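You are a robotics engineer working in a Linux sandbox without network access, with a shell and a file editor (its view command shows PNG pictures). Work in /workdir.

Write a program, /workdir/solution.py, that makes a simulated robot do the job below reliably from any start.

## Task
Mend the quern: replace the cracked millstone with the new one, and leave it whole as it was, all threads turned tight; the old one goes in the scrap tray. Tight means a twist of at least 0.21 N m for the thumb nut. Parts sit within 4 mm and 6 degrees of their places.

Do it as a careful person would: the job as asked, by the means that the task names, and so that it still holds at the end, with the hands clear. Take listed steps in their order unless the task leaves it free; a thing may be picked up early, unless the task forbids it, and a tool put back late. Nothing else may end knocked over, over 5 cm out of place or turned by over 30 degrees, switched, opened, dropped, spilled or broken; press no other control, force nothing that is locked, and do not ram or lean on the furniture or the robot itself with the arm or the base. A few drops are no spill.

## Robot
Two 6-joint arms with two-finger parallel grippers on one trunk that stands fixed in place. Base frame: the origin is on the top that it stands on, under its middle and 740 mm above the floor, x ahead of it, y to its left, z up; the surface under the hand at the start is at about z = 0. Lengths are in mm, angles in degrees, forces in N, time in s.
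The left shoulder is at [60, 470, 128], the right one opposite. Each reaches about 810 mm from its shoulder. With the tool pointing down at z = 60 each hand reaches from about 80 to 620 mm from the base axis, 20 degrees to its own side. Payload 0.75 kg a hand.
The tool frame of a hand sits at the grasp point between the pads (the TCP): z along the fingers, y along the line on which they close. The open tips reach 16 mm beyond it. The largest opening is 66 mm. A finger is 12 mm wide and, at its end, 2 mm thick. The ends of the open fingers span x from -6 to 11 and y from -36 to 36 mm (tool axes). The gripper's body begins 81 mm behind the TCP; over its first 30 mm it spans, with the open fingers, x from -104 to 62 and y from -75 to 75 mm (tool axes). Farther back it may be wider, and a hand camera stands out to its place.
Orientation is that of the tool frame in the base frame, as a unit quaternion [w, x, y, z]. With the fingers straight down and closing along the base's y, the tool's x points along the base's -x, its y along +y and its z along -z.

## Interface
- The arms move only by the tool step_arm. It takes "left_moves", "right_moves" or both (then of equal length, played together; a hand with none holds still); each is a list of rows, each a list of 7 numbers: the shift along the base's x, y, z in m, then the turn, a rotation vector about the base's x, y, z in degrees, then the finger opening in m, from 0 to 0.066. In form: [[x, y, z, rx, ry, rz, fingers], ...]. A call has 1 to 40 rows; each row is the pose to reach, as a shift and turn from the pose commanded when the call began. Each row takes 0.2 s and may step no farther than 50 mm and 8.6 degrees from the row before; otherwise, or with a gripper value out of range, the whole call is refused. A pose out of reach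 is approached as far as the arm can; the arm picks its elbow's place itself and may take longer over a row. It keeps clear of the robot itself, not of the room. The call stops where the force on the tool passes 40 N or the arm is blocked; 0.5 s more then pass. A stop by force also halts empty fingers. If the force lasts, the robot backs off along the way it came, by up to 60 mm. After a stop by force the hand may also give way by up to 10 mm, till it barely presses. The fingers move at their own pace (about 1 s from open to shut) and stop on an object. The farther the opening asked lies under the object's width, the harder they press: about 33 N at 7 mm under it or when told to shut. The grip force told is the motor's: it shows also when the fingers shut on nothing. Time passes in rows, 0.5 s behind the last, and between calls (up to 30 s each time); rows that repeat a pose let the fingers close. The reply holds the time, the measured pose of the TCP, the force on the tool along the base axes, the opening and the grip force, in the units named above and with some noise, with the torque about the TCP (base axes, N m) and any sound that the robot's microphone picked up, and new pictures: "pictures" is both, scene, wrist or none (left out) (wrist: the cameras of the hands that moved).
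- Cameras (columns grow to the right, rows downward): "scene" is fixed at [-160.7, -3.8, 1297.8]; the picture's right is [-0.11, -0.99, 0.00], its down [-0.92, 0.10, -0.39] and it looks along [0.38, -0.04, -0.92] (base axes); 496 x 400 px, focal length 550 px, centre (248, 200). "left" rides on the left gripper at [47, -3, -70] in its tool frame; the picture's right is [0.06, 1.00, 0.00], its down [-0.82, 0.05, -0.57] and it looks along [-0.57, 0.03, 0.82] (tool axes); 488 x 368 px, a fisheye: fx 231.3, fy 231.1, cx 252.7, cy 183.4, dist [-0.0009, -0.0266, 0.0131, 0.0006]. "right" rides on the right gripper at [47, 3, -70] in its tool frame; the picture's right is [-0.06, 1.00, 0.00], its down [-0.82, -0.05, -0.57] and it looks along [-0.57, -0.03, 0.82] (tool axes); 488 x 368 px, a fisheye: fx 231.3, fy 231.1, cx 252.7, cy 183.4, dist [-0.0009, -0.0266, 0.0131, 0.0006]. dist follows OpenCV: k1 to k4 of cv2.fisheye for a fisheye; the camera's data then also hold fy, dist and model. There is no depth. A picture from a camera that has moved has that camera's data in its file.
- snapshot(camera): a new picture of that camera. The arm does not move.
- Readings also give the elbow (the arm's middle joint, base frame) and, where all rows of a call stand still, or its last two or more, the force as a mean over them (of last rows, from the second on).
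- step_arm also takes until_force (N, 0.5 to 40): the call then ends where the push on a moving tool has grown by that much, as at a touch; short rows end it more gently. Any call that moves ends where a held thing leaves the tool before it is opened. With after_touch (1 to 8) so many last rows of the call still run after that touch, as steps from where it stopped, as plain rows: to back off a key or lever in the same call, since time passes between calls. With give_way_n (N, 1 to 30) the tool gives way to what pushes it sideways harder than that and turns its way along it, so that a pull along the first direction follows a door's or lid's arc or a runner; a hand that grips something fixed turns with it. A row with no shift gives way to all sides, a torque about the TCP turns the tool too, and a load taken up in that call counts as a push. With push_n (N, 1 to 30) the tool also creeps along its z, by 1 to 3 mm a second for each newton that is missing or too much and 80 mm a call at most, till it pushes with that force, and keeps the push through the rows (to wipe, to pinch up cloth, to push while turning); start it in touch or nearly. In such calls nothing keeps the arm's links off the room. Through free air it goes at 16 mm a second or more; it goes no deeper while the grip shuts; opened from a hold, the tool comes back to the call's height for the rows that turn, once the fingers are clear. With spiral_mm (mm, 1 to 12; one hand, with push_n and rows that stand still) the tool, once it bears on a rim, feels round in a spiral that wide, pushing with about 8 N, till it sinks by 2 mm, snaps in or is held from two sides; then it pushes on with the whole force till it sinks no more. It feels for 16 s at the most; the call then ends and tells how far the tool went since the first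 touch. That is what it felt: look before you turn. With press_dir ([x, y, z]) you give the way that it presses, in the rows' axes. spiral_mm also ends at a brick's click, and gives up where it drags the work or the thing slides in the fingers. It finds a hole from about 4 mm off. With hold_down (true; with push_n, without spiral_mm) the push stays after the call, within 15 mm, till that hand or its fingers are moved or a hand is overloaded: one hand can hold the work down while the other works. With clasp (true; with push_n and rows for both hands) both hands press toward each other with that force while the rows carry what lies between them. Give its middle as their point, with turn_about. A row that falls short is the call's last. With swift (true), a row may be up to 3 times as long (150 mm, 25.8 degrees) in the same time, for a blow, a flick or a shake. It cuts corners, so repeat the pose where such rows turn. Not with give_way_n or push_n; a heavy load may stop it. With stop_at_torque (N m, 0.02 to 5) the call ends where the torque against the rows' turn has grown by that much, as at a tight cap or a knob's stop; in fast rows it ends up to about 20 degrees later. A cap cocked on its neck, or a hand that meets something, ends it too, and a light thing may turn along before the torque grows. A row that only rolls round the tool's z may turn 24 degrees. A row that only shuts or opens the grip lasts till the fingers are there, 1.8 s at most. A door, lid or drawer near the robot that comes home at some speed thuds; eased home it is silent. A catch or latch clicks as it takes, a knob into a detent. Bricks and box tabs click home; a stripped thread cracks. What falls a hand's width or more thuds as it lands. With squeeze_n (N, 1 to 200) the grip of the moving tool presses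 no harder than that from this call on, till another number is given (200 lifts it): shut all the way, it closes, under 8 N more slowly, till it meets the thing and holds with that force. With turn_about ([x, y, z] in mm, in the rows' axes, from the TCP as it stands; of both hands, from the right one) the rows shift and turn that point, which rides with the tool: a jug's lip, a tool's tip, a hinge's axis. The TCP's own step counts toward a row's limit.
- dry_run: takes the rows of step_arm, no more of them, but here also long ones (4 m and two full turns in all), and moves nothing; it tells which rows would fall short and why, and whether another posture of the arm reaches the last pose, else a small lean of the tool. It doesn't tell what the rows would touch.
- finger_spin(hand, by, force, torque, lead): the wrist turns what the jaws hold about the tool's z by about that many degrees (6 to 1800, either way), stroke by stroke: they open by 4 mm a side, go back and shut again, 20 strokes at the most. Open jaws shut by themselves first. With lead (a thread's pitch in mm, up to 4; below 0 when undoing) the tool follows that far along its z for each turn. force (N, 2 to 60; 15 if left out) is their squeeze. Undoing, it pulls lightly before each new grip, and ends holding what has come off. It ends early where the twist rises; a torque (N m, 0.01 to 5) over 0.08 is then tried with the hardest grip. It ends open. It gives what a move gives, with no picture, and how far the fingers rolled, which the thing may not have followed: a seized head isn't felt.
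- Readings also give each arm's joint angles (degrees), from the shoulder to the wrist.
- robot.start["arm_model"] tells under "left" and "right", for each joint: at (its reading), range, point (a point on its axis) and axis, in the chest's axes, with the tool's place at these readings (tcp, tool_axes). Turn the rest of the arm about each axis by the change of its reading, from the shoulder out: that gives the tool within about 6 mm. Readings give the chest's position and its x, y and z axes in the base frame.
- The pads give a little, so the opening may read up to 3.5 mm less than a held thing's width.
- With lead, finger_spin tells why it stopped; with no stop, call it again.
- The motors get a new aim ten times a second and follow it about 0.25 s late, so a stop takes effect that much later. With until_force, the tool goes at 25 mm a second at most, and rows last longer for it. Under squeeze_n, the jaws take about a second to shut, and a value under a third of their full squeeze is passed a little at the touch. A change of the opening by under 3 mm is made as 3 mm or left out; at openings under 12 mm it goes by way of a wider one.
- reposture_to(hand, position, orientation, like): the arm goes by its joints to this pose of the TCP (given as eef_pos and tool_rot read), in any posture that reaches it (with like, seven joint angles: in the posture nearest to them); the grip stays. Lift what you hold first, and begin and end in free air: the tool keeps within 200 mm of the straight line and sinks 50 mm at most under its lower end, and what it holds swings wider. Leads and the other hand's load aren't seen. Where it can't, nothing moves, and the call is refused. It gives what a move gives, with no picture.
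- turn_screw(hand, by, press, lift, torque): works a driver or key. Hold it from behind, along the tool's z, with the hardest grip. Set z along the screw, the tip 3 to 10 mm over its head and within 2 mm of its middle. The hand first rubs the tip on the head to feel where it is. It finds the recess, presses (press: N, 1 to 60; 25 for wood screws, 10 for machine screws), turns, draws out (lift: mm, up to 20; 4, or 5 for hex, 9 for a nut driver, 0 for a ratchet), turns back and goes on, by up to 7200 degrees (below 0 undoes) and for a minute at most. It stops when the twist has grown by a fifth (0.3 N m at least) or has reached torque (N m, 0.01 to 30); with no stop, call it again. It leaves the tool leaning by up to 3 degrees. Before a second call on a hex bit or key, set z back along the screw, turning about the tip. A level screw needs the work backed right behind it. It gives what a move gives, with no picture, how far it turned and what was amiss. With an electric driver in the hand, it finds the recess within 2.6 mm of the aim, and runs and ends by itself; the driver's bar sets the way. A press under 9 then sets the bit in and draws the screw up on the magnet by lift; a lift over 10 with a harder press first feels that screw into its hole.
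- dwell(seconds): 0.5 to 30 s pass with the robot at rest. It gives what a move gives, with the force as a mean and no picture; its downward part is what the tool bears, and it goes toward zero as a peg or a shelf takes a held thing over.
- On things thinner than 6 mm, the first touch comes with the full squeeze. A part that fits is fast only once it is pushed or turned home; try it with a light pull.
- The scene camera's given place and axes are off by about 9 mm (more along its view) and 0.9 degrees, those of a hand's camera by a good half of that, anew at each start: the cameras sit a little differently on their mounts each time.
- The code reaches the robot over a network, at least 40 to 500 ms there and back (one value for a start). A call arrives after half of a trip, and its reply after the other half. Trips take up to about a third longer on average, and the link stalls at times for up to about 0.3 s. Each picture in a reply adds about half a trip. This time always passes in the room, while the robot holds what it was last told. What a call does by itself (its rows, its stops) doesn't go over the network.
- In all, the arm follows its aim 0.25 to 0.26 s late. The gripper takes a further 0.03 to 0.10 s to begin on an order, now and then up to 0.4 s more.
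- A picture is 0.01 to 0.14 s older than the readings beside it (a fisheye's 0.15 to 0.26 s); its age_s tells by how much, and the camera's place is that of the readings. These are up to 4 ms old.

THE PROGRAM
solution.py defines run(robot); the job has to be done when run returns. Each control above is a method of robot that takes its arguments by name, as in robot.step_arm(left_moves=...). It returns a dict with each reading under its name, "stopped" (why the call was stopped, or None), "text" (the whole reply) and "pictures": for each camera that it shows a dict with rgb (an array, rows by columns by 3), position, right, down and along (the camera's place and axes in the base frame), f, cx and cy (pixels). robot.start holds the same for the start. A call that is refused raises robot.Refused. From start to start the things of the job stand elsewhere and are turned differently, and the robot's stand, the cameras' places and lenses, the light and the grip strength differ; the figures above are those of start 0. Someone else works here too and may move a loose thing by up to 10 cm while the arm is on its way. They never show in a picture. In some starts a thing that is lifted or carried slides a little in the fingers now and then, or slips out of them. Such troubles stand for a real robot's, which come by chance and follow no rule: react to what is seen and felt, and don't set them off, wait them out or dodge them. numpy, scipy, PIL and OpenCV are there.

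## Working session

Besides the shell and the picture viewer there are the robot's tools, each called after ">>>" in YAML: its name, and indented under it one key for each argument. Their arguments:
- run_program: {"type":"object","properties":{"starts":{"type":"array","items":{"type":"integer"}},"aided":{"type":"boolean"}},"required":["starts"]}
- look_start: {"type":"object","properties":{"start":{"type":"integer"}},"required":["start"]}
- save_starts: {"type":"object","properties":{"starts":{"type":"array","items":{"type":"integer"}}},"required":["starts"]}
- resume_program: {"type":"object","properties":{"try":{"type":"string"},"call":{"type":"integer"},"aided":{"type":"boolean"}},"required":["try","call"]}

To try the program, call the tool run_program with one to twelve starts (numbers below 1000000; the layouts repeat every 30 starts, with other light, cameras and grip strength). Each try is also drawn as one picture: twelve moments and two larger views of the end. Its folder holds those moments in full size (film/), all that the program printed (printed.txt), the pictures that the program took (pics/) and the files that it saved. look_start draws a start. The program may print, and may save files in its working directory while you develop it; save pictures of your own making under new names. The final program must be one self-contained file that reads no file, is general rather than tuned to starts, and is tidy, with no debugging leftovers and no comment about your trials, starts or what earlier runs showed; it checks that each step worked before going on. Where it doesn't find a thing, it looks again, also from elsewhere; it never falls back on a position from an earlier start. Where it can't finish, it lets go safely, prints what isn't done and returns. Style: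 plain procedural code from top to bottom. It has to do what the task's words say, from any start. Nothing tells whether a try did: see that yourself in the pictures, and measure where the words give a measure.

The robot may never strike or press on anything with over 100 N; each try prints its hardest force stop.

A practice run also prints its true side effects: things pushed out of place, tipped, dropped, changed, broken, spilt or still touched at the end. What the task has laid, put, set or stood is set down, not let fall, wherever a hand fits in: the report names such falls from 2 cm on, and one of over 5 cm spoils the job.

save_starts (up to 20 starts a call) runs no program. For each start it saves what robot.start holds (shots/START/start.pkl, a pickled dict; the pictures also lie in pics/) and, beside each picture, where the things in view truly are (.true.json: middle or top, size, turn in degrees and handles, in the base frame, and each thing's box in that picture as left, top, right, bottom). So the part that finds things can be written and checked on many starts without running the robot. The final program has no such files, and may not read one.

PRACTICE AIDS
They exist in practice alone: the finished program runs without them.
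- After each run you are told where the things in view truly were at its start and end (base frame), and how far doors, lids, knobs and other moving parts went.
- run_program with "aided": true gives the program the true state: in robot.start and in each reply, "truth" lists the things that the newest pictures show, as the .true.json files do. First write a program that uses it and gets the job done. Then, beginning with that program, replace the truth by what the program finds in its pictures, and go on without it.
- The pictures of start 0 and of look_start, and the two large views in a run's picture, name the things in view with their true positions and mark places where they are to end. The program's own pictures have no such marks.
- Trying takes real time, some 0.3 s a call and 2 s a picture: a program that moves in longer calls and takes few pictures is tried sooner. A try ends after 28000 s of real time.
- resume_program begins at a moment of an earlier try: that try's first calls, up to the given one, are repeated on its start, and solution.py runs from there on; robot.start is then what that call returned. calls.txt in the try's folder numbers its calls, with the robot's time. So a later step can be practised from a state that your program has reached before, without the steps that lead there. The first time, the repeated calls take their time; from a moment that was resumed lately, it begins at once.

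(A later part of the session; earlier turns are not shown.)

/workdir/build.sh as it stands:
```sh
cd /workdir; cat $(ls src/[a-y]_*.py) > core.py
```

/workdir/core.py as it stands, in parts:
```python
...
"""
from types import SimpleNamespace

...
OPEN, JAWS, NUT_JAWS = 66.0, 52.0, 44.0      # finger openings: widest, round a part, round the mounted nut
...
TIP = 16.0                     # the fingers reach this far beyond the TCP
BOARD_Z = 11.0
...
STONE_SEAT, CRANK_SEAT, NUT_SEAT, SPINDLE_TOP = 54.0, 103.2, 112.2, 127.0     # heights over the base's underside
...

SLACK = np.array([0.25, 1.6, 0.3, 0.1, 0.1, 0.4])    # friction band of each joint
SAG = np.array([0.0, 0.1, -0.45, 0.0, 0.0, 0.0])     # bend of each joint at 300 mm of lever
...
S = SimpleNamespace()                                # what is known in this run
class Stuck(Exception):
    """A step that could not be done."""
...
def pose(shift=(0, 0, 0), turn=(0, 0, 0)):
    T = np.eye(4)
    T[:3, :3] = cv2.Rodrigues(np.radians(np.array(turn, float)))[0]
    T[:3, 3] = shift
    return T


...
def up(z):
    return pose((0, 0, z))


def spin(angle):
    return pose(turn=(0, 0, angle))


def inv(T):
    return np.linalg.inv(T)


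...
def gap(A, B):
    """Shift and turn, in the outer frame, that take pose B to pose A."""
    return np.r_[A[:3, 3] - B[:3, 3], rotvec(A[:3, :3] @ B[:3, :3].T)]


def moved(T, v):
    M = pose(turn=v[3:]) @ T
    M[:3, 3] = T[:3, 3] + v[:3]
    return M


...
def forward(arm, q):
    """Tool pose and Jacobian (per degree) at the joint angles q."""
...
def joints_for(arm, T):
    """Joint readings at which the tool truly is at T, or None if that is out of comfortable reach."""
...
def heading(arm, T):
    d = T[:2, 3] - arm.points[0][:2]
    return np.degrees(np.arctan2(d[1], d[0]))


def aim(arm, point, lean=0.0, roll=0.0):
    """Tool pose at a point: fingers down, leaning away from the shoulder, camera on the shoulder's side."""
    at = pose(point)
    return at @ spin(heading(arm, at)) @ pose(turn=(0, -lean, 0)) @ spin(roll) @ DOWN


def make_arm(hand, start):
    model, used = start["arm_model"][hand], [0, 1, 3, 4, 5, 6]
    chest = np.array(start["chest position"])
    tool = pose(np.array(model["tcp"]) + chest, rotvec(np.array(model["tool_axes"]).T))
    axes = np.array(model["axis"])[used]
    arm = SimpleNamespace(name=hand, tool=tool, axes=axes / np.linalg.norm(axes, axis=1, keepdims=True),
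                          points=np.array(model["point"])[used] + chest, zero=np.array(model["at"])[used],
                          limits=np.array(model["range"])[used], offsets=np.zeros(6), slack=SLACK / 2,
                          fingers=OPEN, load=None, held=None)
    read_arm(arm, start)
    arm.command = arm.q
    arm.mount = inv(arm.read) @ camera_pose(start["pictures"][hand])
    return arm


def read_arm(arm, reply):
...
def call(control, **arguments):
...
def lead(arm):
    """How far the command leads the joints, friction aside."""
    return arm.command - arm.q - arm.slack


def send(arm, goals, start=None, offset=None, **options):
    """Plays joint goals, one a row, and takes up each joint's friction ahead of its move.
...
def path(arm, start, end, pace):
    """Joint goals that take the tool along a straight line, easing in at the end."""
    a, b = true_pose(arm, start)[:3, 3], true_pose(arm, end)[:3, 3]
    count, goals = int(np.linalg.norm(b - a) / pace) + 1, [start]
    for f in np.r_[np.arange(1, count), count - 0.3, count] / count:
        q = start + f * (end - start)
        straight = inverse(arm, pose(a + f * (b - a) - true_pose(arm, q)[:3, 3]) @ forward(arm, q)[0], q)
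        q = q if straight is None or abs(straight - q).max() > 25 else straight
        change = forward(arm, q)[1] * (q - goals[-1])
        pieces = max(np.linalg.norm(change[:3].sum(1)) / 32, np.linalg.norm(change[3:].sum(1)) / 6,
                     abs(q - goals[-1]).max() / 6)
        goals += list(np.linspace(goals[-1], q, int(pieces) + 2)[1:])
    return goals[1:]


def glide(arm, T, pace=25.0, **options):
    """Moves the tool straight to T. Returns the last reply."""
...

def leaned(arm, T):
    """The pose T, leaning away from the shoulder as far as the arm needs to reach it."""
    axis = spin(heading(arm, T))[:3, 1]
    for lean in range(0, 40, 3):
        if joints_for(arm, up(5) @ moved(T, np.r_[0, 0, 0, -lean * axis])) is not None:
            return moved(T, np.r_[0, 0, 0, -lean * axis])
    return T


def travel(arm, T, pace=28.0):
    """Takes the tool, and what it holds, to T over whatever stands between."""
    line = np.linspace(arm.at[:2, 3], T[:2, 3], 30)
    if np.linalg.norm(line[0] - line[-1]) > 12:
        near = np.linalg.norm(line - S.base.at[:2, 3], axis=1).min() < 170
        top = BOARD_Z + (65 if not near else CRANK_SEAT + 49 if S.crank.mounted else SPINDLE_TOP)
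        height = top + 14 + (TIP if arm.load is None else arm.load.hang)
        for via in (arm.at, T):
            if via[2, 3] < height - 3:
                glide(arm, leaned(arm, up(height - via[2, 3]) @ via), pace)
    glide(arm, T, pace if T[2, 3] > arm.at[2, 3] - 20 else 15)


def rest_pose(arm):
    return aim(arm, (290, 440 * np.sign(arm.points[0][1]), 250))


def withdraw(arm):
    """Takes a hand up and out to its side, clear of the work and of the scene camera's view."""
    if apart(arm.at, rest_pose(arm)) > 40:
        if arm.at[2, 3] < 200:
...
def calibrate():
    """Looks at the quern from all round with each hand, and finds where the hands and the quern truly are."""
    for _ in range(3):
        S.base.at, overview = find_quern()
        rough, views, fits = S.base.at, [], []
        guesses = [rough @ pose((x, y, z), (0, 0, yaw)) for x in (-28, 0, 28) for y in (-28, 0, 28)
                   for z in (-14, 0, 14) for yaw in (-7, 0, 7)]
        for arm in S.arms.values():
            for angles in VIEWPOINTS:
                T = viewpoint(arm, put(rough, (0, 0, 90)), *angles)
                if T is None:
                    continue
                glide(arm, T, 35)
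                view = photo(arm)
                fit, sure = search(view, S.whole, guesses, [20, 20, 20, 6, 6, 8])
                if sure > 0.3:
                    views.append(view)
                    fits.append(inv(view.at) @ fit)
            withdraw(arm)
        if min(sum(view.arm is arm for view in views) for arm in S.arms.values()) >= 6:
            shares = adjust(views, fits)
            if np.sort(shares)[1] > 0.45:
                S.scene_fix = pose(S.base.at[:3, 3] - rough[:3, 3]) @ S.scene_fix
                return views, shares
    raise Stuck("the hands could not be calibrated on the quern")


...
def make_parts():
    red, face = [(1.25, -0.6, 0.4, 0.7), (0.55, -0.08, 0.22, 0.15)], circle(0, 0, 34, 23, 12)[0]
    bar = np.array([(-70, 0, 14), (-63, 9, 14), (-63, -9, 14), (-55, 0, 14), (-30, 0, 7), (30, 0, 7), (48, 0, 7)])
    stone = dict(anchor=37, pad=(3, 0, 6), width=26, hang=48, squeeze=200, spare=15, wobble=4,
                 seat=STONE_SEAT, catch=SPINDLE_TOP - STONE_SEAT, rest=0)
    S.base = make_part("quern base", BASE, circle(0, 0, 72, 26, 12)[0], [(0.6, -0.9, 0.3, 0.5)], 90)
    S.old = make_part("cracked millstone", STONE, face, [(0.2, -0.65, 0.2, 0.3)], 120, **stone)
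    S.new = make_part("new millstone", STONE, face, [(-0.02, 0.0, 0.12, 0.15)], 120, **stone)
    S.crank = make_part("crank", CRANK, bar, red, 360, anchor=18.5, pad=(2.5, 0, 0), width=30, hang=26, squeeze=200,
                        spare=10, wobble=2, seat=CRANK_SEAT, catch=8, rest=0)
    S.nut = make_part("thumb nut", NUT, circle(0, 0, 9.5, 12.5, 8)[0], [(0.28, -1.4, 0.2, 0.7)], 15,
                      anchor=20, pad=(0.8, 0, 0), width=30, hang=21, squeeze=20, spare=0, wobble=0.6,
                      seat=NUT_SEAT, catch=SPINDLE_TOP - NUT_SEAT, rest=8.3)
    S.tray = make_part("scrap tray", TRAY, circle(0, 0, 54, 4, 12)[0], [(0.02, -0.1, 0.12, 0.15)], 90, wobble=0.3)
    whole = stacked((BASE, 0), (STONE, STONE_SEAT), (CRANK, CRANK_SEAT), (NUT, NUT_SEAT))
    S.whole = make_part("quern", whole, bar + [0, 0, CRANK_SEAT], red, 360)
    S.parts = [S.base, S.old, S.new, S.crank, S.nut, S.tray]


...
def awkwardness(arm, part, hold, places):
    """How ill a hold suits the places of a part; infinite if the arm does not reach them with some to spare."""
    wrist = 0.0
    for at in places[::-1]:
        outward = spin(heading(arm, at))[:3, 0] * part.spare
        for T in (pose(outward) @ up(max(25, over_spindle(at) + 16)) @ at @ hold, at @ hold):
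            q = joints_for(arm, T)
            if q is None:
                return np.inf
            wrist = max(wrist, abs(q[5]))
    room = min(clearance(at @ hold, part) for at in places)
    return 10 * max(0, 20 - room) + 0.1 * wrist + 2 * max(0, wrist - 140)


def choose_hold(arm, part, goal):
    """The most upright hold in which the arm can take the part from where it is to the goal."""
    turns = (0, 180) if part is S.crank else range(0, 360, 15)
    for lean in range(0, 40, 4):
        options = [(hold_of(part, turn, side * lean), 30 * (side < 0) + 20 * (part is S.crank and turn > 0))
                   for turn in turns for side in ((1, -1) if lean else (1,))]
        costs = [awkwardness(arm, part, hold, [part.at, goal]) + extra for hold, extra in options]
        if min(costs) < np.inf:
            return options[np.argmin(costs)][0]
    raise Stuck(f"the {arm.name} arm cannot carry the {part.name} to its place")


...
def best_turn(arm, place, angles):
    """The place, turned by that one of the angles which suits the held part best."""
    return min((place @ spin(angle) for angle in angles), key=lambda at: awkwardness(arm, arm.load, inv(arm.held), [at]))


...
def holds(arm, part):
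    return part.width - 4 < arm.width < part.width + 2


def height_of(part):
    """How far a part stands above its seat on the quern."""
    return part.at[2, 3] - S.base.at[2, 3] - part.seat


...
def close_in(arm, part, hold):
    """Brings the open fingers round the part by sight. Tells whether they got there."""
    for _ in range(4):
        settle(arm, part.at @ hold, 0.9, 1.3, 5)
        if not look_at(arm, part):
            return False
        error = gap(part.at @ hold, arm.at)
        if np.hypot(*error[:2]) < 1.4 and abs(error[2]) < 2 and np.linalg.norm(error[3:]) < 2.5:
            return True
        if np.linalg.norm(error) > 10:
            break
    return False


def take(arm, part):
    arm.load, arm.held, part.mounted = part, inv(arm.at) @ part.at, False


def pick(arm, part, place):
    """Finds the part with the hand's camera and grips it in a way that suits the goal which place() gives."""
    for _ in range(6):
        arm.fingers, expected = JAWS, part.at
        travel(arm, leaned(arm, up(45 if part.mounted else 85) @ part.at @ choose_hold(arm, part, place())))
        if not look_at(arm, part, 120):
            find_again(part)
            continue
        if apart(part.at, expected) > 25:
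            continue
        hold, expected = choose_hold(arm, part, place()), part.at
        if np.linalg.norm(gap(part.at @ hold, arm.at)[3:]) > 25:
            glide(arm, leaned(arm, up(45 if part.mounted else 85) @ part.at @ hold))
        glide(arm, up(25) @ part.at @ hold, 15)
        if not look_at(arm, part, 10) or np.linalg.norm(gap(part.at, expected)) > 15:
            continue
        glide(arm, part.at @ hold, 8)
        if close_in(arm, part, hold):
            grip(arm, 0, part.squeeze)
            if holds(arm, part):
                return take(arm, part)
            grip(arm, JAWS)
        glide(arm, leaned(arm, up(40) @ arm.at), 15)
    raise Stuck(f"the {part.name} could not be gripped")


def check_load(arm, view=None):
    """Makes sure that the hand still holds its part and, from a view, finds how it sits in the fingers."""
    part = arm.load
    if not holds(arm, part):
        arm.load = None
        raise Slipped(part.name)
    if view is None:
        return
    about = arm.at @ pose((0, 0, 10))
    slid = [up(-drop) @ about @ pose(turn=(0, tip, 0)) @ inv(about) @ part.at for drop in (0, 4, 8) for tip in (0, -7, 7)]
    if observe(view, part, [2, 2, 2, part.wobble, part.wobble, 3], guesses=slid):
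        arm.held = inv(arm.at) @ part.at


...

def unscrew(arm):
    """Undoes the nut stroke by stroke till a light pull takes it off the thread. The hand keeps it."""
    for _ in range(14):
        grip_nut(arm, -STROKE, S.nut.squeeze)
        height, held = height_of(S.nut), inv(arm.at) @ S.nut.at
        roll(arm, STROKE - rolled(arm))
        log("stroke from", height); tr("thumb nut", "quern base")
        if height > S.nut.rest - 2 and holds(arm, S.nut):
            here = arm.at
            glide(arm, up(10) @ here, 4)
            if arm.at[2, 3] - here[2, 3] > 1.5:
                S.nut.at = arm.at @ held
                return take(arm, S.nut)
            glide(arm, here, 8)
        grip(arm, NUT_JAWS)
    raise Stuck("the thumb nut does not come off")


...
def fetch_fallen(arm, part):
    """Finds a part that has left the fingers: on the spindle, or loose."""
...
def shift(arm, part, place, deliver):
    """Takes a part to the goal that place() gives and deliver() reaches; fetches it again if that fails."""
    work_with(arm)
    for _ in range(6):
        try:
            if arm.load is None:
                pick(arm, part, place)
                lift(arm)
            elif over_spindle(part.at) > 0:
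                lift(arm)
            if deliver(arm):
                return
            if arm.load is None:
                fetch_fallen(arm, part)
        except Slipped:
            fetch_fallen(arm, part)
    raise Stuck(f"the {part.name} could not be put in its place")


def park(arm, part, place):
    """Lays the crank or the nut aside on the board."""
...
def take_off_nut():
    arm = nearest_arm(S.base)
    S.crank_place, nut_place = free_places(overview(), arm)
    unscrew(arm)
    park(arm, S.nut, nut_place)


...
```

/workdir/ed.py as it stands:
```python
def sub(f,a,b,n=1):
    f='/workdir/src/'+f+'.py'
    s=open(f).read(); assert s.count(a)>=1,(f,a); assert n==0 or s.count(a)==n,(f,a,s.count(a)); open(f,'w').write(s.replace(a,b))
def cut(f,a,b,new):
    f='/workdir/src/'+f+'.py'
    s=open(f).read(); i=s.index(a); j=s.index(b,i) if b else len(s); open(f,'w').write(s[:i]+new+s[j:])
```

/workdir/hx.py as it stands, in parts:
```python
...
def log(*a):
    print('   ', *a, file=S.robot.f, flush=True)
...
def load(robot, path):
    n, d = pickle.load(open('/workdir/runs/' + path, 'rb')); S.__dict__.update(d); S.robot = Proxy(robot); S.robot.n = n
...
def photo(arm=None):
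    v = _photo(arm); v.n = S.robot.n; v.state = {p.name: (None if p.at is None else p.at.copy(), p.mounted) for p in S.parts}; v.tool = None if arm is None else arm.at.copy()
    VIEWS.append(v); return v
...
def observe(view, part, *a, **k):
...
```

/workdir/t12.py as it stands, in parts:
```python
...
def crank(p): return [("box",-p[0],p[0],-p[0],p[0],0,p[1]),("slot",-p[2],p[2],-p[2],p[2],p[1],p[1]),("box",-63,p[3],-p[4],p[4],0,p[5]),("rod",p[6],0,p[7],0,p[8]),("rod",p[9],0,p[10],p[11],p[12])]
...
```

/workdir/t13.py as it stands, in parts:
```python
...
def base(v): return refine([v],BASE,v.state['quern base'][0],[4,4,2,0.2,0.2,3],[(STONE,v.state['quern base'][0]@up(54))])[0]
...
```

```bash
cd /workdir; export OMP_NUM_THREADS=1; python3 - <<'E'
from hx import *
s=pickle.load(open('shots/0/start.pkl','rb')); a=make_arm('right',s)
def strain(arm,q): return abs(np.degrees(forward(arm,q)[1][2] @ [0,1,-0.36,0,-0.27,0]))
for z in (108,185,210):
  print('z',z)
  for r in (500,530,560,580,600,625,645):
    row=[]
    for lean in range(0,52,4):
        q=joints_for(a,aim(a,np.array([60+r*0.45,-470+r*0.893,z]),lean))
        row.append('   -' if q is None else '%4.0f'%strain(a,q))
    print(r,' '.join(row))
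for lean in (0,20,40):
    print([None if q is None else np.round(q) for r in (280,320,400) for q in [joints_for(a,aim(a,np.array([60+r*0.45,-470+r*0.893,55]),lean))]])
E
```

```text
z 108
500  395  387  379  371  364  357  350  344  338  333  328  324  321
530  424  415  407  400  392  385  378  372  366  361  356  352  348
560  453  445  436  428  421  413  406  400  394  388  383  379  375
580    -  465  456  447  440  432  425  418  412  407  402  397  394
600    -    -  477  467  459  451  444  437  431  425  420  416  412
625    -    -    -    -  484  475  468  461  454  448  443  438  434
645    -    -    -    -    -  496  487  480  473  467  461  456  452
z 185
500  394  385  376  367  359  351  344  336  330  323  317  312  308
530  426  416  406  397  389  381  373  366  359  352  347  341  337
560    -  451  438  428  419  410  402  395  388  381  375  370  365
580    -    -    -  450  440  431  422  415  407  401  395  389  384
600    -    -    -    -  463  452  443  434  427  420  414  408  403
625    -    -    -    -    -    -  469  460  452  445  438  432  427
645    -    -    -    -    -    -    -  482  473  465  458  452  446
z 210
500  395  385  376  367  359  351  343  335  328  321  315  310  305
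530  430  418  408  398  389  381  372  365  358  351  345  339  334
560    -    -  442  430  420  411  402  395  387  380  374  368  363
580    -    -    -    -  442  432  423  415  407  400  393  388  382
600    -    -    -    -    -  455  444  435  427  420  413  407  402
625    -    -    -    -    -    -  475  462  453  445  438  431  426
645    -    -    -    -    -    -    -    -  475  465  458  451  445
[array([ 63.,  -4., 130.,  -0.,  54.,  -0.]), array([ 63.,   3., 122.,  -0.,  55.,  -0.]), array([ 63.,  16., 103.,  -0.,  61.,  -0.])]
[array([ 63., -15., 144.,   0.,  31.,  -0.]), array([ 63.,  -7., 136.,   0.,  31.,  -0.]), array([ 63.,   6., 120.,   0.,  34.,  -0.])]
[array([ 63., -21., 158.,   0.,   2.,  -1.]), array([ 63., -12., 151.,   1.,   1.,  -1.]), array([ 63.,   1., 135.,   0.,   3.,  -0.])]
```

```bash
cd /workdir; ls runs | tail -12; for r in runs/02[2-5]*; do echo == $r; head -c 3000 $r/printed.txt; done
```

```text
021_start10
021_start11
021_start14
021_start18
021_start35
021_start4
022_start18
023_start18
024_start18
025_start18
026_start4
027_start14
== runs/022_start18
[0, -3, 0, 0, 0, 0] 3 moved [ 0.1 -1.5  0.3 -0.1 -0.3  0.1] q [ 63.4  37.   38.6  10.2  81.6 159.3] reach 595 z 214.0 [6.0, 11.2, -0.5] None 413.3
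    after [ 0.  -0.2  0.4 -0.  -0.2  0.1] [4.6, 9.0, -2.6]
[0, -6, 0, 0, 0, 0] 3 moved [ 0.  -0.8  2.7  0.1 -0.8 -0.3] q [ 63.4  36.1  41.6  10.2  80.5 159.1] reach 591 z 206.0 [-3.1, -7.8, -9.4] stopped in row 3 (right hand): the arm was blocked; the commanded pose is now the measured one 416.5
    after [-0.   0.  -0.1  0.   0.  -0. ] [-3.5, -7.0, -8.4]
[10, 0, 0, 0, 0, 0] 8 moved [ 9.5  0.3 -0.3 -0.   0.3 -0.2] q [ 72.9  36.4  41.3  10.2  80.8 158.9] reach 591 z 205.0 [-1.0, -4.7, -6.4] None 420.4
    after [-0. -0.  0.  0. -0. -0.] [-0.9, -3.1, -6.2]
[0, 10, -12, 0, 3, 0] 12 moved [  0.1  14.5 -21.   -0.3   7.7   0.9] q [ 73.   50.8  20.3   9.9  88.5 159.9] reach 621 z 172.0 [-0.5, -4.6, -5.9] None 425.6
    after [ 0.   0.1 -0.2 -0.   0.1  0. ] [-1.9, -2.6, -5.6]
[0, -3, 0, 0, 0, 0] 3 moved [ 0.1  2.4  7.3 -0.2 -3.4 -0.7] q [ 73.1  53.3  27.5   9.7  85.2 159.2] reach 618 z 105.0 [-0.4, -2.7, -3.2] stopped in row 3 (right hand): the force on the tool passed its limit at 40 N (the readings are from after the stop); the commanded pose is now the measured one 428.9
    after [ 0.1 -1.3  3.   0.  -2.  -0.6] [2.5, 8.8, 2.3]
[0, -6, 0, 0, 0, 0] 3 moved [ 0.1 -8.8 16.6  0.2 -8.2 -2.4] q [ 73.3  43.2  47.    9.9  75.  156.2] reach 598 z 104.0 [-0.6, -3.3, -2.5] stopped in row 3 (right hand): the force on the tool passed its limit at 40 N (the readings are from after the stop); the commanded pose is now the measured one 432.2
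    after [ 0. -0.  0. -0. -0. -0.] [-1.6, -1.6, -1.8]
[0, 14, 0, 0, -14, 0] 12 moved [  0.9  19.5 -34.3   0.4  11.2   3.1] q [ 74.2  62.7  12.8  10.3  86.2 159.3] reach 643 z 89.0 [-6.1, -11.0, 20.4] None 435.8
    after [ 0.  -0.6  3.  -0.  -1.7 -0.3] [-3.3, -5.7, 16.1]
[0, -3, 0, 0, 0, 0] 3 moved [-0.8 -7.5 16.7  0.1 -7.5 -1.5] q [ 73.5  54.6  32.5  10.4  77.  157.5] reach 630 z 68.0 [3.0, 13.2, -1.8] None 438.7
    after [-0.1 -1.3  0.4 -0.  -0.6 -0.4] [2.9, 11.7, 1.6]
[0, -3, 0, 0, 0, 0] 3 moved [-0.1 -4.4  8.2  0.  -3.4 -0.3] q [ 73.3  49.   41.1  10.4  73.  156.8] reach 621 z 81.0 [6.9, 24.4, -1.1] None 441.6
    after [ 0.  -0.  -0.  -0.1  0.2  0. ] [5.7, 22.4, -4.6]
[0, -3, 0, 0, 0, 0] 3 moved [ 0.  -3.3  6.4  0.3 -3.5 -1.4] q [ 73.4  45.6  47.4  10.6  69.7 155.5] reach 613 z 80.0 [-3.8, -8.1, -3.6] stopped in row 3 (right hand): the force on the tool passed its limit at 40 N (the readings are from after the stop); the commanded pose is now the measured one 444.7
    after [ 0.   0.1 -0.3 -0.1  0.2  0.1] [-2.2, -8.2, -3.5]
[0, -7, 12, 0, -4, 0] 16 moved [ 0.  -3.3  6.2  0.4 -2.7 -1.1] q [ 73.4  42.4  53.4  10.9  67.1 154.5] reach 601 z 80.0 [1.3, 11.3, 3.1] None 450.3
    after [ 0.  -0.1  0.1  0.  -0.1 -0. ] [2.7, 9.4, 1.3]
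[0, -7, 12, 0, -4, 0] 4 moved [ 0.1 -5.2  9.4  0.5 -3.9 -0.5] q [ 73.5  37.2  62.9  11.5  63.2 154. ] reach 580 z 80.0 [2.3, 9.8, 4.9] None 453.4
    afte== runs/023_start18
start q [38.5 38.2 81.9] lead [-3. -2. -1.] reach 597 z 200.0 tau [3.8 3.7 2.1] None 412.0
[0, 0] 20 q [39.1 37.5 82. ] lead [-3.5 -1.2 -1.1] reach 599 z 199.0 tau [2.8 2.2 1. ] None 415.9
Traceback (most recent call last):
  File "solution.py", line 19, in run
    align_command(a); rep('aligned', call('dwell', seconds=1.0))
    ~~~~~~~~~~~~~^^^
  File "/workdir/core.py", line 357, in align_command
    call("reposture_to", hand=arm.name, position=T[:3, 3].tolist(),
    ~~~~^^^^^^^^^^^^^^^^^^^^^^^^^^^^^^^^^^^^^^^^^^^^^^^^^^^^^^^^^^^
  File "/workdir/core.py", line 206, in call
    reply = getattr(S.robot, control)(**arguments)
  File "/workdir/hx.py", line 16, in f
    r = getattr(s.r, name)(**kw); s.n += 1; s.note(r)
Refused: it found no way there; nothing moved
== runs/024_start18
start q [38.5 38.2 81.9] lead [-3. -2. -1.] reach 597 z 200.0 tau [3.8 3.7 2.1] None 412.0
[0, 0] 20 q [39.2 37.7 82. ] lead [-3.6 -1.4 -1.1] reach 599 z 197.0 tau [4.2 3.6 1.8] None 415.9
aligned q [39.2 37.5 82.1] lead [-3.7 -1.3 -1.2] reach 599 z 197.0 tau [4.2 3.7 1.9] None 417.6
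[-1, 0] 3 q [39.3 38.2 81.6] lead [-4.7 -2.  -0.7] reach 599 z 193.0 tau [ 3.  -0.  -1.8] None 418.8
[-1, 0] 3 q [38.2 38.4 81.9] lead [-4.7 -2.2 -1. ] reach 596 z 202.0 tau [4.2 2.6 0.5] None 420.1
[-1, 0] 3 q [37.3 38.7 81.7] lead [-4.8 -2.5 -0.8] reach 595 z 210.0 tau [ 3.8  1.6 -0.4] None 421.4
[-1, 0] 3 q [35.5 39.7 80.9] lead [-3.9 -3.5 -0. ] reach 593 z 224.0 tau [ 3.2  0.7 -1.1] None 422.9
[-1, 0] 3 q [35.2 39.3 81.5] lead [-4.6 -3.1 -0.6] reach 591 z 228.0 tau [ 4.4  1.9 -0.3] None 424.1
[-1, 0] 3 q [34.  39.1 81.5] lead [-4.4 -2.9 -0.6] reach 589 z 242.0 tau [ 3.2  0.7 -1.1] None 425.4
[-1, 0] 3 q [32.1 40.3 80.9] lead [-3.6 -4.1 -0. ] reach 585 z 254.0 tau [ 3.2  0.7 -1.1] None 426.7
[1.5, 0] 3 q [32.1 40.4 80.7] lead [-2.  -4.2  0.2] reach 585 z 254.0 tau [3.9 3.3 1.6] None 428.0
[1.5, 0] 3 q [33.7 39.9 81.2] lead [-2.2 -3.7 -0.3] reach 588 z 240.0 tau [4.3 4.2 2.3] None 429.3
[1.5, 0] 3 q [35.  39.7 81.1] lead [-2.  -3.4 -0.2] reach 591 z 229.0 tau [3.  2.5 1.2] None 430.5
[-1.5, 3] 3 q [35.1 41.4 80. ] lead [-3.6 -2.1 -0.6] reach 592 z 218.0 tau [ 2.5  0.8 -0.5] None 431.8
[-1.5, 3] 3 q [35.1 43.8 79.1] lead [-5.  -1.6 -1.2] reach 589 z 204.0 tau [ 2.6 -0.4 -1.8] None 433.1
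[-1.5, 3] 3 q [33.3 47.3 77.1] lead [-4.7 -2.1 -0.7] reach 585 z 202.0 tau [ 2.6 -0.5 -1.9] None 434.4
[-1.5, 3] 3 q [31.8 50.2 75.7] lead [-4.8 -2.  -0.8] reach 581 z 201.0 tau [ 2.4 -0.4 -1.5] None 435.6
[-3, 0] 3 q [28.5 50.7 75.6] lead [-4.4 -2.5 -0.7] reach 575 z 231.0 tau [ 3.5  0.7 -1.1] None 436.9
[-3, 0] 3 q [24.8 51.7 75. ] lead [-3.8 -3.5 -0.1] reach 567 z 262.0 tau [ 2.7 -0.1 -1.4] None 438.2
[-3, 0] 3 q [21.5 52.  75.2] lead [-3.5 -3.8 -0.3] reach 557 z 292.0 tau [ 2.4 -0.2 -1.3] None 439.5
== runs/025_start18
start q [38.5 38.2 81.9] lead [-3. -2. -1.] reach 597 z 200.0 tau [3.8 3.7 2.1] None 412.0
[0, 0] 20 q [39.2 37.6 81.9] lead [-3.7 -1.4 -1. ] reach 599 z 197.0 tau [2.8 1.9 0.6] None 415.9
aligned q [39.2 37.6 81.9] lead [-3.7 -1.4 -1. ] reach 599 z 197.0 tau [3.6 2.7 1. ] None 417.6
[-1, 0] 3 q [39.4 37.6 82.2] lead [-4.9 -1.4 -1.3] reach 598 z 195.0 tau [ 2.9 -0.2 -2. ] None 418.8
[-1, 0] 3 q [38.3 38.6 81.8] lead [-4.8 -2.3 -0.9] reach 596 z 200.0 tau [ 4.  2. -0.] None 420.1
[-1, 0] 3 q [36.9 39.  81.3] lead [-4.4 -2.8 -0.4] reach 595 z 213.0 tau [ 2.2 -0.6 -2. ] None 421.4
[3.5, -7] 10 q [37.8 33.7 84.1] lead [-1.7 -4.4  0.3] reach 597 z 234.0 tau [3.8 3.6 2.1] None 424.1
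[-1, 0] 3 q [38.  32.7 84.8] lead [-2.9 -3.5 -0.4] reach 597 z 237.0 tau [3.9 2.9 1.2] None 425.4
[-1, 0] 3 q [38.  32.6 84.6] lead [-4.  -3.4 -0.2] reach 597 z 237.0 tau [ 2.7  0.2 -1.4] None 426.6
[-1, 0] 3 q [36.6 33.3 84.7] lead [-3.6 -4.1 -0.3] reach 593 z 247.0 tau [4.1 2.4 0.4] None 427.9
[-1, 0] 3 q [35.6 33.7 84.4] lead [-3.5 -4.4  0. ] reach 592 z 256.0 tau [ 3.8  1.8 -0.2] None 429.2
[4, 0] 10 q [37.8 33.4 84.4] lead [-1.7 -4.2  0. ] reach 596 z 235.0 tau [3.6 3.2 1.8] None 431.9
[3.5, -7] 10 q [40.1 29.1 86.2] lead [-0.5 -6.8  1.7] reach 601 z 236.0 tau [4.1 3.7 2.2] None 434.5
[-1, 0] 3 q [40.7 27.9 86.8] lead [-2.2 -5.7  1.1] reach 602 z 236.0 tau [ 2.2  0.3 -1. ] None 435.8
[-1, 0] 3 q [40.5 28.2 87. ] lead [-2.9 -6.   0.9] reach 601 z 236.0 tau [4.2 2.1 0. ] None 437.1
[-1, 0] 3 q [38.8 29.  86.4] lead [-2.3 -6.8  1.5] reach 598 z 250.0 tau [ 2.1 -0.5 -2.1] None 438.4
[-1, 0] 3 q [38.1 29.1 86.7] lead [-2.6 -6.9  1.2] reach 595 z 255.0 tau [ 3.9  1.8 -0.2] None 439.7
[4, 0] 10 q [41.4 26.4 87.8] lead [-1.9 -4.2  0.1] reach 602 z 236.0 tau [3.9 3.4 2.1] None 442.3
[-3, 0] 10 q [38.9 29.1 86.4] lead [-2.3 -6.9  1.5] reach 598 z 248.0 tau [ 2.6 -0.  -1.8] None 445.0
[-7, 14] 30 q [33.8 39.3 81.4] lead [-4.2 -3.1 -0.5] reach 589 z 243.0 tau [ 2.4 -0.5 -1.9] None 451.7
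[-3, 0] 3 q [29.6 41.2 80.3] lead [-3.1 -5.   0.6] reach 580 z 275.0 tau [ 1.9 -0.5 -1.5] None 453.0
[-4, 8] 20 q [26.2 47.9 77. ] lead [-3.7 -3.7 -0.1] reach 571 z 270.0 tau [ 2.4 -0.4 -1.7] None 457.6
[-6, 0] 3 q [19.5 49.1 77. ] lead [-3.  -4.8 -0.1] reach 550 z 328.0 tau [ 3.5  1.6 -0.3] None 458.9
[6, 0] 6 q [23.9 48.8 76.7] lead [-1.4 -4.6  0.2] reach 565 z 288.0 tau [3.8 3.5 1.5] None 460.8
[-6, 12] 20 q [20.5 59.2 71.4] lead [-4.  -3.  -0.5] reach 553 z 259.0 tau [ 2.9  0.1 -1.2] None 465.5
[-6, 0] 3 q [13.5 60.5 71. ] lead [-3.  -4.2 -0.1] reach 532 z 318.0 tau [ 2.3  0.  -1. ] None 466.8
```

```bash
cd /workdir; export OMP_NUM_THREADS=1; for r in 021_start18 021_start4 021_start10; do echo == $r; n=$(grep STOPPED runs/$r/log.txt | grep -v "torque grew\|held thing" | head -1 | cut -d' ' -f1); python3 - $r $n <<'E'
from hx import *
r,n=sys.argv[1],int(sys.argv[2])
st,L=pickle.load(open(f'runs/{r}/log.pkl','rb'))
for m,name,kw,rep in L:
    if n-9<=m<=n+1 and name=='step_arm':
        R=np.array(kw['right_moves'])*[1000,1000,1000,1,1,1,1000]
        print(m,rep['time'],len(R),'last',R[-1,:3],'q',np.array(rep['right_joint angles'])[[0,1,3,4,5,6]],'pos',rep['right_eef_pos'],'F',rep['right_wrist_force'],rep['stopped'])
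        if m==n: print(R[:,:6])
E
done
```

```text
== 021_start18
241 401.5 2 last [0. 0. 0.] q [ 63.2  36.9  59.4  10.6  62.7 157.4] pos [300.0, 78.1, 115.8] F [2.5, 2.4, -0.3] None
242 402.7 3 last [-0.2 -0.4 18.9] q [ 63.2  36.8  57.6  10.5  65.2 157.9] pos [299.7, 77.0, 125.1] F [-1.5, -3.2, -7.8] None
243 404.4 5 last [-0.7  1.  21.9] q [ 63.2  36.7  54.9  10.3  67.8 158.1] pos [299.4, 78.1, 140.2] F [0.1, -0.9, -7.0] None
244 406.1 5 last [ 0.6 -1.6 20. ] q [ 63.2  36.6  52.5  10.1  70.2 158.3] pos [299.5, 78.1, 154.1] F [0.7, 1.8, -7.3] None
245 407.8 5 last [-1.2 -1.3 20. ] q [ 63.2  36.4  48.   10.3  74.3 158.5] pos [298.9, 78.1, 180.3] F [-0.6, -1.6, -8.0] None
246 409.5 5 last [-1.6  2.5  5.7] q [ 63.3  37.2  42.5  10.2  78.7 159. ] pos [296.9, 78.9, 201.8] F [-3.4, -6.6, -8.4] None
249 412.0 2 last [-0.3 -0.2  8.9] q [ 63.3  38.6  38.2  10.2  82.  159.3] pos [296.8, 79.3, 211.5] F [-3.4, -8.7, -8.5] None
250 413.4 20 last [ -57.6 -311.   -11.1] q [ 63.   36.9  46.8  10.1  77.5 158.4] pos [297.6, 71.0, 179.4] F [-3.6, -7.8, -1.2] stopped in row 4 (right hand): the force on the tool passed its limit at 40 N (the readings are from after the stop); the commanded pose is now the measured one
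[[  -0.8  -10.3   11.     1.    -0.5   -0.2]
 [  -2.5  -19.3   10.4    1.    -0.5   -0.5]
 [  -4.6  -29.     9.1    1.    -0.5   -0.9]
 [  -6.8  -41.8    8.7    1.    -0.5   -1.4]
 [  -9.6  -55.4    7.3    1.    -0.5   -1.9]
 [ -11.9  -68.3    6.8    1.    -0.5   -2.4]
 [ -14.6  -81.6    5.6    1.1   -0.5   -2.9]
 [ -16.9  -94.5    5.     1.1   -0.5   -3.4]
 [ -19.5 -107.6    3.8    1.1   -0.5   -4. ]
 [ -21.8 -120.5    3.2    1.1   -0.5   -4.5]
 [ -24.4 -133.5    2.     1.1   -0.5   -5. ]
 [ -26.7 -146.3    1.4    1.1   -0.6   -5.5]
 [ -29.3 -159.2    0.2    1.1   -0.6   -6.1]
 [ -34.2 -184.7   -1.6    1.2   -0.6   -7.1]
 [ -39.  -210.2   -3.4    1.2   -0.7   -8.2]
 [ -43.7 -235.5   -5.3    1.2   -0.7   -9.3]
 [ -48.6 -260.9   -7.3    1.1   -0.8  -10.4]
 [ -53.2 -286.    -9.2    1.1   -0.9  -11.6]
 [ -56.3 -303.5  -10.5    1.    -1.   -12.4]
 [ -57.6 -311.   -11.1    1.    -1.1  -12.8]]
251 418.1 20 last [ -44.8 -245.   -49.7] q [ 51.4  -9.3 123.5  14.3  46.8 150.1] pos [251.1, -173.6, 126.2] F [2.7, 3.5, -5.8] None
== 021_start4
250 405.8 3 last [ 0.8  0.6 27.4] q [ 58.7  38.8  56.4   5.7  66.  134.4] pos [355.0, 50.2, 109.3] F [-0.4, -2.8, -9.6] None
251 407.0 3 last [-1.2  2.4 10.1] q [ 58.7  38.8  55.4   5.8  67.4 134. ] pos [353.5, 49.5, 114.1] F [-3.3, -6.2, -12.1] None
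252 408.7 5 last [ 1.   1.5 20.2] q [ 58.8  38.8  52.6   5.7  70.1 134.5] pos [353.6, 51.2, 129.3] F [-1.9, -5.5, -14.7] None
253 410.4 5 last [ 2.7 -1.  20.7] q [ 58.8  38.7  50.    5.4  71.7 134.9] pos [355.8, 53.3, 143.8] F [-2.0, -3.8, -14.8] None
254 412.0 5 last [-1.3 -2.2 19.2] q [ 58.8  38.7  46.    5.5  75.2 134.8] pos [355.9, 54.0, 166.4] F [1.5, -0.2, -7.9] None
255 413.8 5 last [ 0.5 -0.5  5.5] q [ 58.8  39.2  39.4   5.3  80.4 135.5] pos [355.7, 53.7, 196.2] F [-4.5, -7.9, -8.0] None
258 416.2 2 last [0.3 0.  6.9] q [ 58.8  39.8  37.1   5.3  81.9 135.6] pos [356.1, 54.2, 203.0] F [-4.2, -8.6, -8.4] None
259 417.6 20 last [-108.  -307.9   -2.8] q [ 58.2  38.1  46.    5.6  77.7 134.8] pos [356.2, 43.9, 169.6] F [-4.7, -6.9, -4.7] stopped in row 4 (right hand): the force on the tool passed its limit at 40 N (the readings are from after the stop); the commanded pose is now the measured one
[[  -3.9   -9.8   16.3    1.2   -0.7    0.3]
 [  -6.8  -18.1   15.9    1.2   -0.6    0.3]
 [ -10.2  -27.1   14.8    1.1   -0.4    0.2]
 [ -14.2  -39.2   14.5    1.    -0.2    0.1]
 [ -18.9  -52.1   13.3    0.9    0.     0. ]
 [ -23.   -64.5   12.9    0.9    0.3   -0.1]
 [ -27.6  -77.3   11.8    0.8    0.5   -0.2]
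 [ -31.8  -89.9   11.3    0.7    0.7   -0.3]
 [ -36.4 -102.6   10.2    0.7    1.    -0.5]
 [ -40.6 -115.3    9.7    0.7    1.2   -0.6]
 [ -45.2 -128.     8.6    0.6    1.4   -0.8]
 [ -49.4 -140.8    8.1    0.6    1.6   -0.9]
 [ -54.  -153.5    7.     0.6    1.9   -1.1]
 [ -62.9 -179.1    5.5    0.6    2.3   -1.5]
 [ -71.7 -204.7    3.8    0.6    2.7   -1.9]
 [ -80.9 -230.6    2.1    0.5    3.2   -2.3]
 [ -89.9 -256.3    0.5    0.6    3.6   -2.8]
 [ -98.9 -282.1   -1.1    0.6    3.9   -3.4]
 [-105.2 -300.1   -2.3    0.7    4.1   -3.8]
 [-108.  -307.9   -2.8    0.7    4.2   -3.9]]
260 422.3 20 last [ -85.6 -239.6  -45.5] q [ 42.8 -11.1 119.3  15.9  50.6 118.2] pos [295.0, -194.6, 159.1] F [8.2, -6.7, 28.3] None
== 021_start10
243 387.3 2 last [0. 0. 0.] q [67.3 37.  58.6  1.1 62.4  8.3] pos [289.4, 86.0, 117.3] F [-2.2, -1.5, 2.2] None
244 388.5 3 last [-0.6 -0.1 27. ] q [67.3 37.  57.6  1.1 63.9  8. ] pos [288.8, 85.3, 122.3] F [0.1, 1.2, -8.2] None
245 390.1 5 last [ 0.6 -0.4 20. ] q [67.3 36.8 54.   1.2 67.7  8.2] pos [288.6, 85.5, 142.9] F [-1.3, -2.3, -7.6] None
246 391.7 5 last [-0.9  1.5 15.6] q [67.3 36.7 51.   1.4 70.4  8. ] pos [288.2, 86.5, 160.0] F [-2.4, -4.7, -8.7] None
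247 393.3 5 last [-0.2  0.6 10. ] q [67.3 37.5 45.6  1.2 75.1  7.5] pos [288.1, 87.2, 180.8] F [-5.5, -10.5, -9.3] None
248 394.9 5 last [ 1.2 -0.5 19.6] q [67.2 38.9 38.6  1.2 80.1  7.4] pos [289.8, 88.4, 204.4] F [-5.0, -8.9, -9.3] None
251 397.1 2 last [0.2 0.6 5.5] q [67.2 39.6 36.3  1.2 81.6  7.4] pos [289.9, 89.0, 209.6] F [-4.4, -9.5, -9.2] None
252 399.5 13 last [  13.8 -166.2    5.7] q [61.8 24.3 75.5  2.4 64.5  6.2] pos [302.8, -1.8, 133.3] F [-2.9, -4.5, -6.4] stopped in row 10 (right hand): the arm was blocked; the commanded pose is now the measured one
[[   0.4  -11.2   15.3    1.4   -0.5   -0.5]
 [   1.3  -20.3   14.9    1.6   -0.5   -1. ]
 [   1.5  -30.3   13.7    1.7   -0.5   -1.4]
 [   3.1  -43.5   13.4    2.    -0.4   -2.2]
 [   3.9  -57.6   12.3    2.2   -0.4   -2.9]
 [   5.4  -71.    11.8    2.4   -0.3   -3.7]
 [   6.4  -84.9   10.7    2.7   -0.3   -4.4]
 [   7.8  -98.3   10.2    2.9   -0.3   -5.2]
 [   8.8 -112.1    9.1    3.1   -0.3   -6. ]
 [  10.3 -125.6    8.5    3.3   -0.3   -6.8]
 [  11.3 -139.2    7.5    3.6   -0.3   -7.7]
 [  13.1 -158.1    6.3    3.9   -0.3   -8.8]
 [  13.8 -166.2    5.7    4.    -0.3   -9.4]]
253 401.3 6 last [  3.3 -74.6   1.4] q [ 57.3   9.  101.9   3.4  45.7   6.3] pos [303.7, -73.6, 125.3] F [3.0, 5.4, -5.0] None
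```

```bash
cd /workdir; cp -r src src_v1; cat > e1.py <<'E'
from ed import *
sub('a_head','''SLACK = np''','''INWARD = 77.0                  # the first joint turns this far before the arm meets the trunk
SLACK = np''')
sub('b_pose','''    read_arm(arm, start)
    arm.command = arm.q
''','''    arm.limits[0, 1] = INWARD
    read_arm(arm, start)
    arm.command = arm.q
''')
sub('c_motion','''    """Joint goals that take the tool along a straight line, easing in at the end."""''',
'''    """Joint goals that take the tool along a straight line, easing in at the end.

    An outstretched arm goes slowly, the more so with a heavy load."""''')
sub('c_motion','''        pieces = max(np.linalg.norm(change[:3].sum(1)) / 32, np.linalg.norm(change[3:].sum(1)) / 6,
                     abs(q - goals[-1]).max() / 6)
''','''        rate = max(0.25, (q[2] - 25) / 50) * (1 if arm.load is not None and arm.load.heavy else 4)
        pieces = max(np.linalg.norm(change[:3].sum(1)) / 32, np.linalg.norm(change[3:].sum(1)) / 6,
                     *abs(q - goals[-1]) / np.minimum(6, [6, rate, 2 * rate, 6, 6, 6]))
''')
cut('c_motion','def leaned(','def rest_pose','''def leaned(arm, T):
    """The pose T, leaning away from the shoulder or toward the trunk as far as the arm needs to reach it."""
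    outward, aside = spin(heading(arm, T))[:3, :2].T * [[-np.sign(arm.points[0][1])], [-1]]
    for lean in range(0, 40, 3):
        for axis in (aside, outward, (aside + outward) / np.sqrt(2)):
            if joints_for(arm, up(5) @ moved(T, np.r_[0, 0, 0, lean * axis])) is not None:
                return moved(T, np.r_[0, 0, 0, lean * axis])
    return T


def travel(arm, T, pace=28.0):
    """Takes the tool, and what it holds, to T over whatever stands between; after a stop it rises again."""
    for _ in range(6):
        line = np.linspace(arm.at[:2, 3], T[:2, 3], 30)
        if np.linalg.norm(line[0] - line[-1]) > 12:
            near = np.linalg.norm(line - S.base.at[:2, 3], axis=1).min() < 170
            top = BOARD_Z + (65 if not near else CRANK_SEAT + 49 if S.crank.mounted else SPINDLE_TOP)
            height = top + 14 + (TIP if arm.load is None else arm.load.hang + 8 * arm.load.heavy)
            if arm.at[2, 3] < height - 6:
                glide(arm, leaned(arm, up(height + 2 - arm.at[2, 3]) @ arm.at), pace)
                continue
            if T[2, 3] < height - 3 and glide(arm, leaned(arm, up(height - T[2, 3]) @ T), pace)["stopped"]:
                continue
        if not glide(arm, T, pace if T[2, 3] > arm.at[2, 3] - 20 else 15)["stopped"]:
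            return
    raise Stuck(f"the {arm.name} arm's way is blocked")


''')
sub('c_motion','''    call("reposture_to", hand=arm.name, position=T[:3, 3].tolist(),
         orientation=[float(np.cos(half)), *(np.sin(half) / 2 / half * turn).tolist()])
''','''    with suppress(S.robot.Refused):
        call("reposture_to", hand=arm.name, position=T[:3, 3].tolist(),
             orientation=[float(np.cos(half)), *(np.sin(half) / 2 / half * turn).tolist()])
''')
sub('a_head','from types import','from contextlib import suppress\nfrom types import')
sub('f_parts','squeeze=200, spare=15, wobble=4,','squeeze=200, heavy=True, spare=28, wobble=4,')
sub('f_parts','''                        spare=10, wobble=2,''','''                        heavy=False, spare=10, wobble=2,''')
sub('f_parts','squeeze=20, spare=0,','squeeze=20, heavy=False, spare=0,')
sub('g_hands','''    wrist = 0.0
''','''    wrist, pitch = 0.0, 90.0
''')
sub('g_hands','''            wrist = max(wrist, abs(q[5]))
''','''            wrist, pitch = max(wrist, abs(q[5])), min(pitch, q[4])
''')
sub('g_hands','''+ 2 * max(0, wrist - 140)''','''+ 2 * max(0, wrist - 140) + 2 * max(0, 30 - pitch)''')
sub('g_hands','for lean in range(0, 40, 4):','for lean in range(0, 46, 4):')
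sub('g_hands','''        glide(arm, part.at @ hold, 8)
        if close_in''','''        glide(arm, up(4) @ part.at @ hold, 8)
        if close_in''')
sub('g_hands','''    for _ in range(6):
        arm.fingers, expected = JAWS, part.at
''','''    if part is S.nut and part.mounted:
        return unscrew(arm)
    for _ in range(6):
        arm.fingers, expected = JAWS, part.at
''')
sub('g_hands','''for drop in (0, 4, 8) for tip in (0, -7, 7)]''','''for drop in (0, 4, 8)
            for tip in (0, -7, 7, -15, 15, -25, 25)]''')
sub('g_hands','''        if height > S.nut.rest - 2 and holds(arm, S.nut):
            here = arm.at
            glide(arm, up(10) @ here, 4)
            if arm.at[2, 3] - here[2, 3] > 1.5:
                S.nut.at = arm.at @ held
                return take(arm, S.nut)
            glide(arm, here, 8)
''','''        if height > S.nut.rest - 1.2 and holds(arm, S.nut):
            here, free = arm.at, lead(arm)
            glide(arm, up(9) @ here, 4)
            if holds(arm, S.nut) and arm.at[2, 3] - here[2, 3] > 1.5 and arm.force[2] > -8:
                S.nut.at = arm.at @ held
                return take(arm, S.nut)
            send(arm, [arm.q] * 2, offset=free)
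''')
sub('h_job','''    unscrew(arm)
    park(arm, S.nut''','''    park(arm, S.nut''')
sub('h_job','''            if arm.load is None:
                fetch_fallen(arm, part)
        except Slipped:
            fetch_fallen(arm, part)
''','''            if arm.load is None:
                fetch_fallen(arm, part)
        except Slipped:
            fetch_fallen(arm, part)
        if deliver is mount and part.mounted and abs(height_of(part) - part.rest) < 2.5:
            return
''')
cut('h_job','''    for _ in range(4):
        T, expected = up(75)''','''        view = photo(arm)
        check_load(arm, view)
        if not observe(view, S.tray''','''    for _ in range(4):
        T, expected = up(75) @ best_turn(arm, S.tray.at, range(0, 360, 15)) @ inv(arm.held), S.tray.at
        travel(arm, leaned(arm, pose(T[:3, 0] * [-85, -85, 0]) @ T))
''')
E
python3 e1.py && sh build.sh && export OMP_NUM_THREADS=1 && python3 - <<'E'
from hx import *
s=pickle.load(open('shots/0/start.pkl','rb'))
for h,sg in (('left',1),('right',-1)):
    a=make_arm(h,s)
    for p in [(117,173,60),(330,-90,200),(180,-100,130)]:
        T=aim(a,np.array(p)*[1,sg,1]); L=leaned(a,T); print(h,p,gap(L,T)[3:],joints_for(a,L))
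E
```

```text
left (117, 173, 60) [-1.7  8.8 -0. ] [ 73.2  -0.3 124.8  10.7  56.7 -12. ]
left (330, -90, 200) [-21.6 -10.4   0. ] [64.2 44.3 29.8 -0.  81.6 -0. ]
left (180, -100, 130) [-15.1   9.8  -0. ] [73.5 40.8 48.2 13.9 79.1 -5.9]
right (117, 173, 60) [ 1.7  8.8 -0. ] [ 73.2  -0.2 124.7  10.7  56.7 -12. ]
right (330, -90, 200) [ 21.6 -10.4   0. ] [64.2 44.4 29.5  0.  81.7 -0.1]
right (180, -100, 130) [15.1  9.8  0. ] [73.5 40.9 48.1 13.9 79.2 -5.9]
```

```bash
cd /workdir; export OMP_NUM_THREADS=1; grep -B1 "new millstone seen" runs/021_start4/log.txt | cut -c1-120; python3 - <<'E'
import pickle
st,L=pickle.load(open('/workdir/runs/021_start4/log.pkl','rb'))
print([t for t in st['truth'] if t['name']=='millstone'])
E
```

```text
468 snapshot t=None camera=left
    new millstone seen 0.45 [163.7 145.6  12.2] yaw 12.2 tilt 2.5 change [ -7.8   0.6   1.2   2.2   1.8 -89.6]
--
478 snapshot t=None camera=left
    new millstone seen 0.53 [169.9 144.6   9.4] yaw 48.5 tilt 3.1 change [ -1.3  -0.3  -1.6   1.6  -2.9 -53.8]
--
483 snapshot t=None camera=left
    new millstone seen 0.42 [170.3 145.1  11.9] yaw 74.8 tilt 6.1 change [ 0.3  0.5  2.7 -6.7 -1.9 74.4]
--
486 snapshot t=None camera=left
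    new millstone seen 0.59 [170.  145.5  10.8] yaw 101.2 tilt 8.1 change [  0.1   0.9   1.6  -8.2  -5.1 100.6]
--
491 snapshot t=None camera=left
    new millstone seen 0.73 [169.9 144.4  10.7] yaw 99.9 tilt 13.0 change [-0.2 -1.  -0.2 -1.5 -4.8 -1.3]
--
494 snapshot t=None camera=left
    new millstone seen 0.87 [169.9 144.5  10.8] yaw -139.0 tilt 13.0 change [ 0.   0.1  0.1  0.1 -0.  -0.1]
--
498 snapshot t=None camera=left
    new millstone seen 0.87 [169.9 144.5  10.6] yaw -138.9 tilt 12.9 change [-0.1 -0.  -0.2 -0.   0.1  0.2]
--
506 snapshot t=None camera=left
    new millstone seen 0.87 [169.9 144.5  10.6] yaw -138.9 tilt 13.0 change [ 0.  -0.1  0.   0.1 -0.1 -0.1]
--
510 snapshot t=None camera=left
    new millstone seen 0.85 [170.1 144.4  10.6] yaw -139.0 tilt 13.1 change [ 0.2 -0.   0.  -0.1 -0.1 -0.2]
--
514 snapshot t=None camera=left
    new millstone seen 0.83 [170.1 144.5  10.5] yaw -138.9 tilt 13.1 change [ 0.   0.  -0.  -0.  -0.   0.1]
--
522 snapshot t=None camera=left
    new millstone seen 0.85 [170.2 144.4  10.6] yaw -139.0 tilt 13.1 change [ 0.  -0.1  0.1 -0.   0.  -0.1]
--
526 snapshot t=None camera=left
    new millstone seen 0.85 [170.2 144.4  10.6] yaw -138.9 tilt 13.2 change [ 0.   0.  -0.1  0.  -0.1  0. ]
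--
530 snapshot t=None camera=left
    new millstone seen 0.86 [170.4 144.4  10.6] yaw -138.9 tilt 13.1 change [ 0.2 -0.   0.   0.   0.   0.1]
--
538 snapshot t=None camera=left
    new millstone seen 0.89 [170.3 144.4  10.5] yaw -138.9 tilt 13.1 change [-0.1  0.  -0.1  0.1  0.1 -0.1]
[{'name': 'millstone', 'centre': [164.0, 147.0, 39.0], 'size': [90.0, 90.0, 58.0], 'yaw': -139.0, 'tilt': 13, 'foot_top_z': [-4.0, 81.0]}]
```

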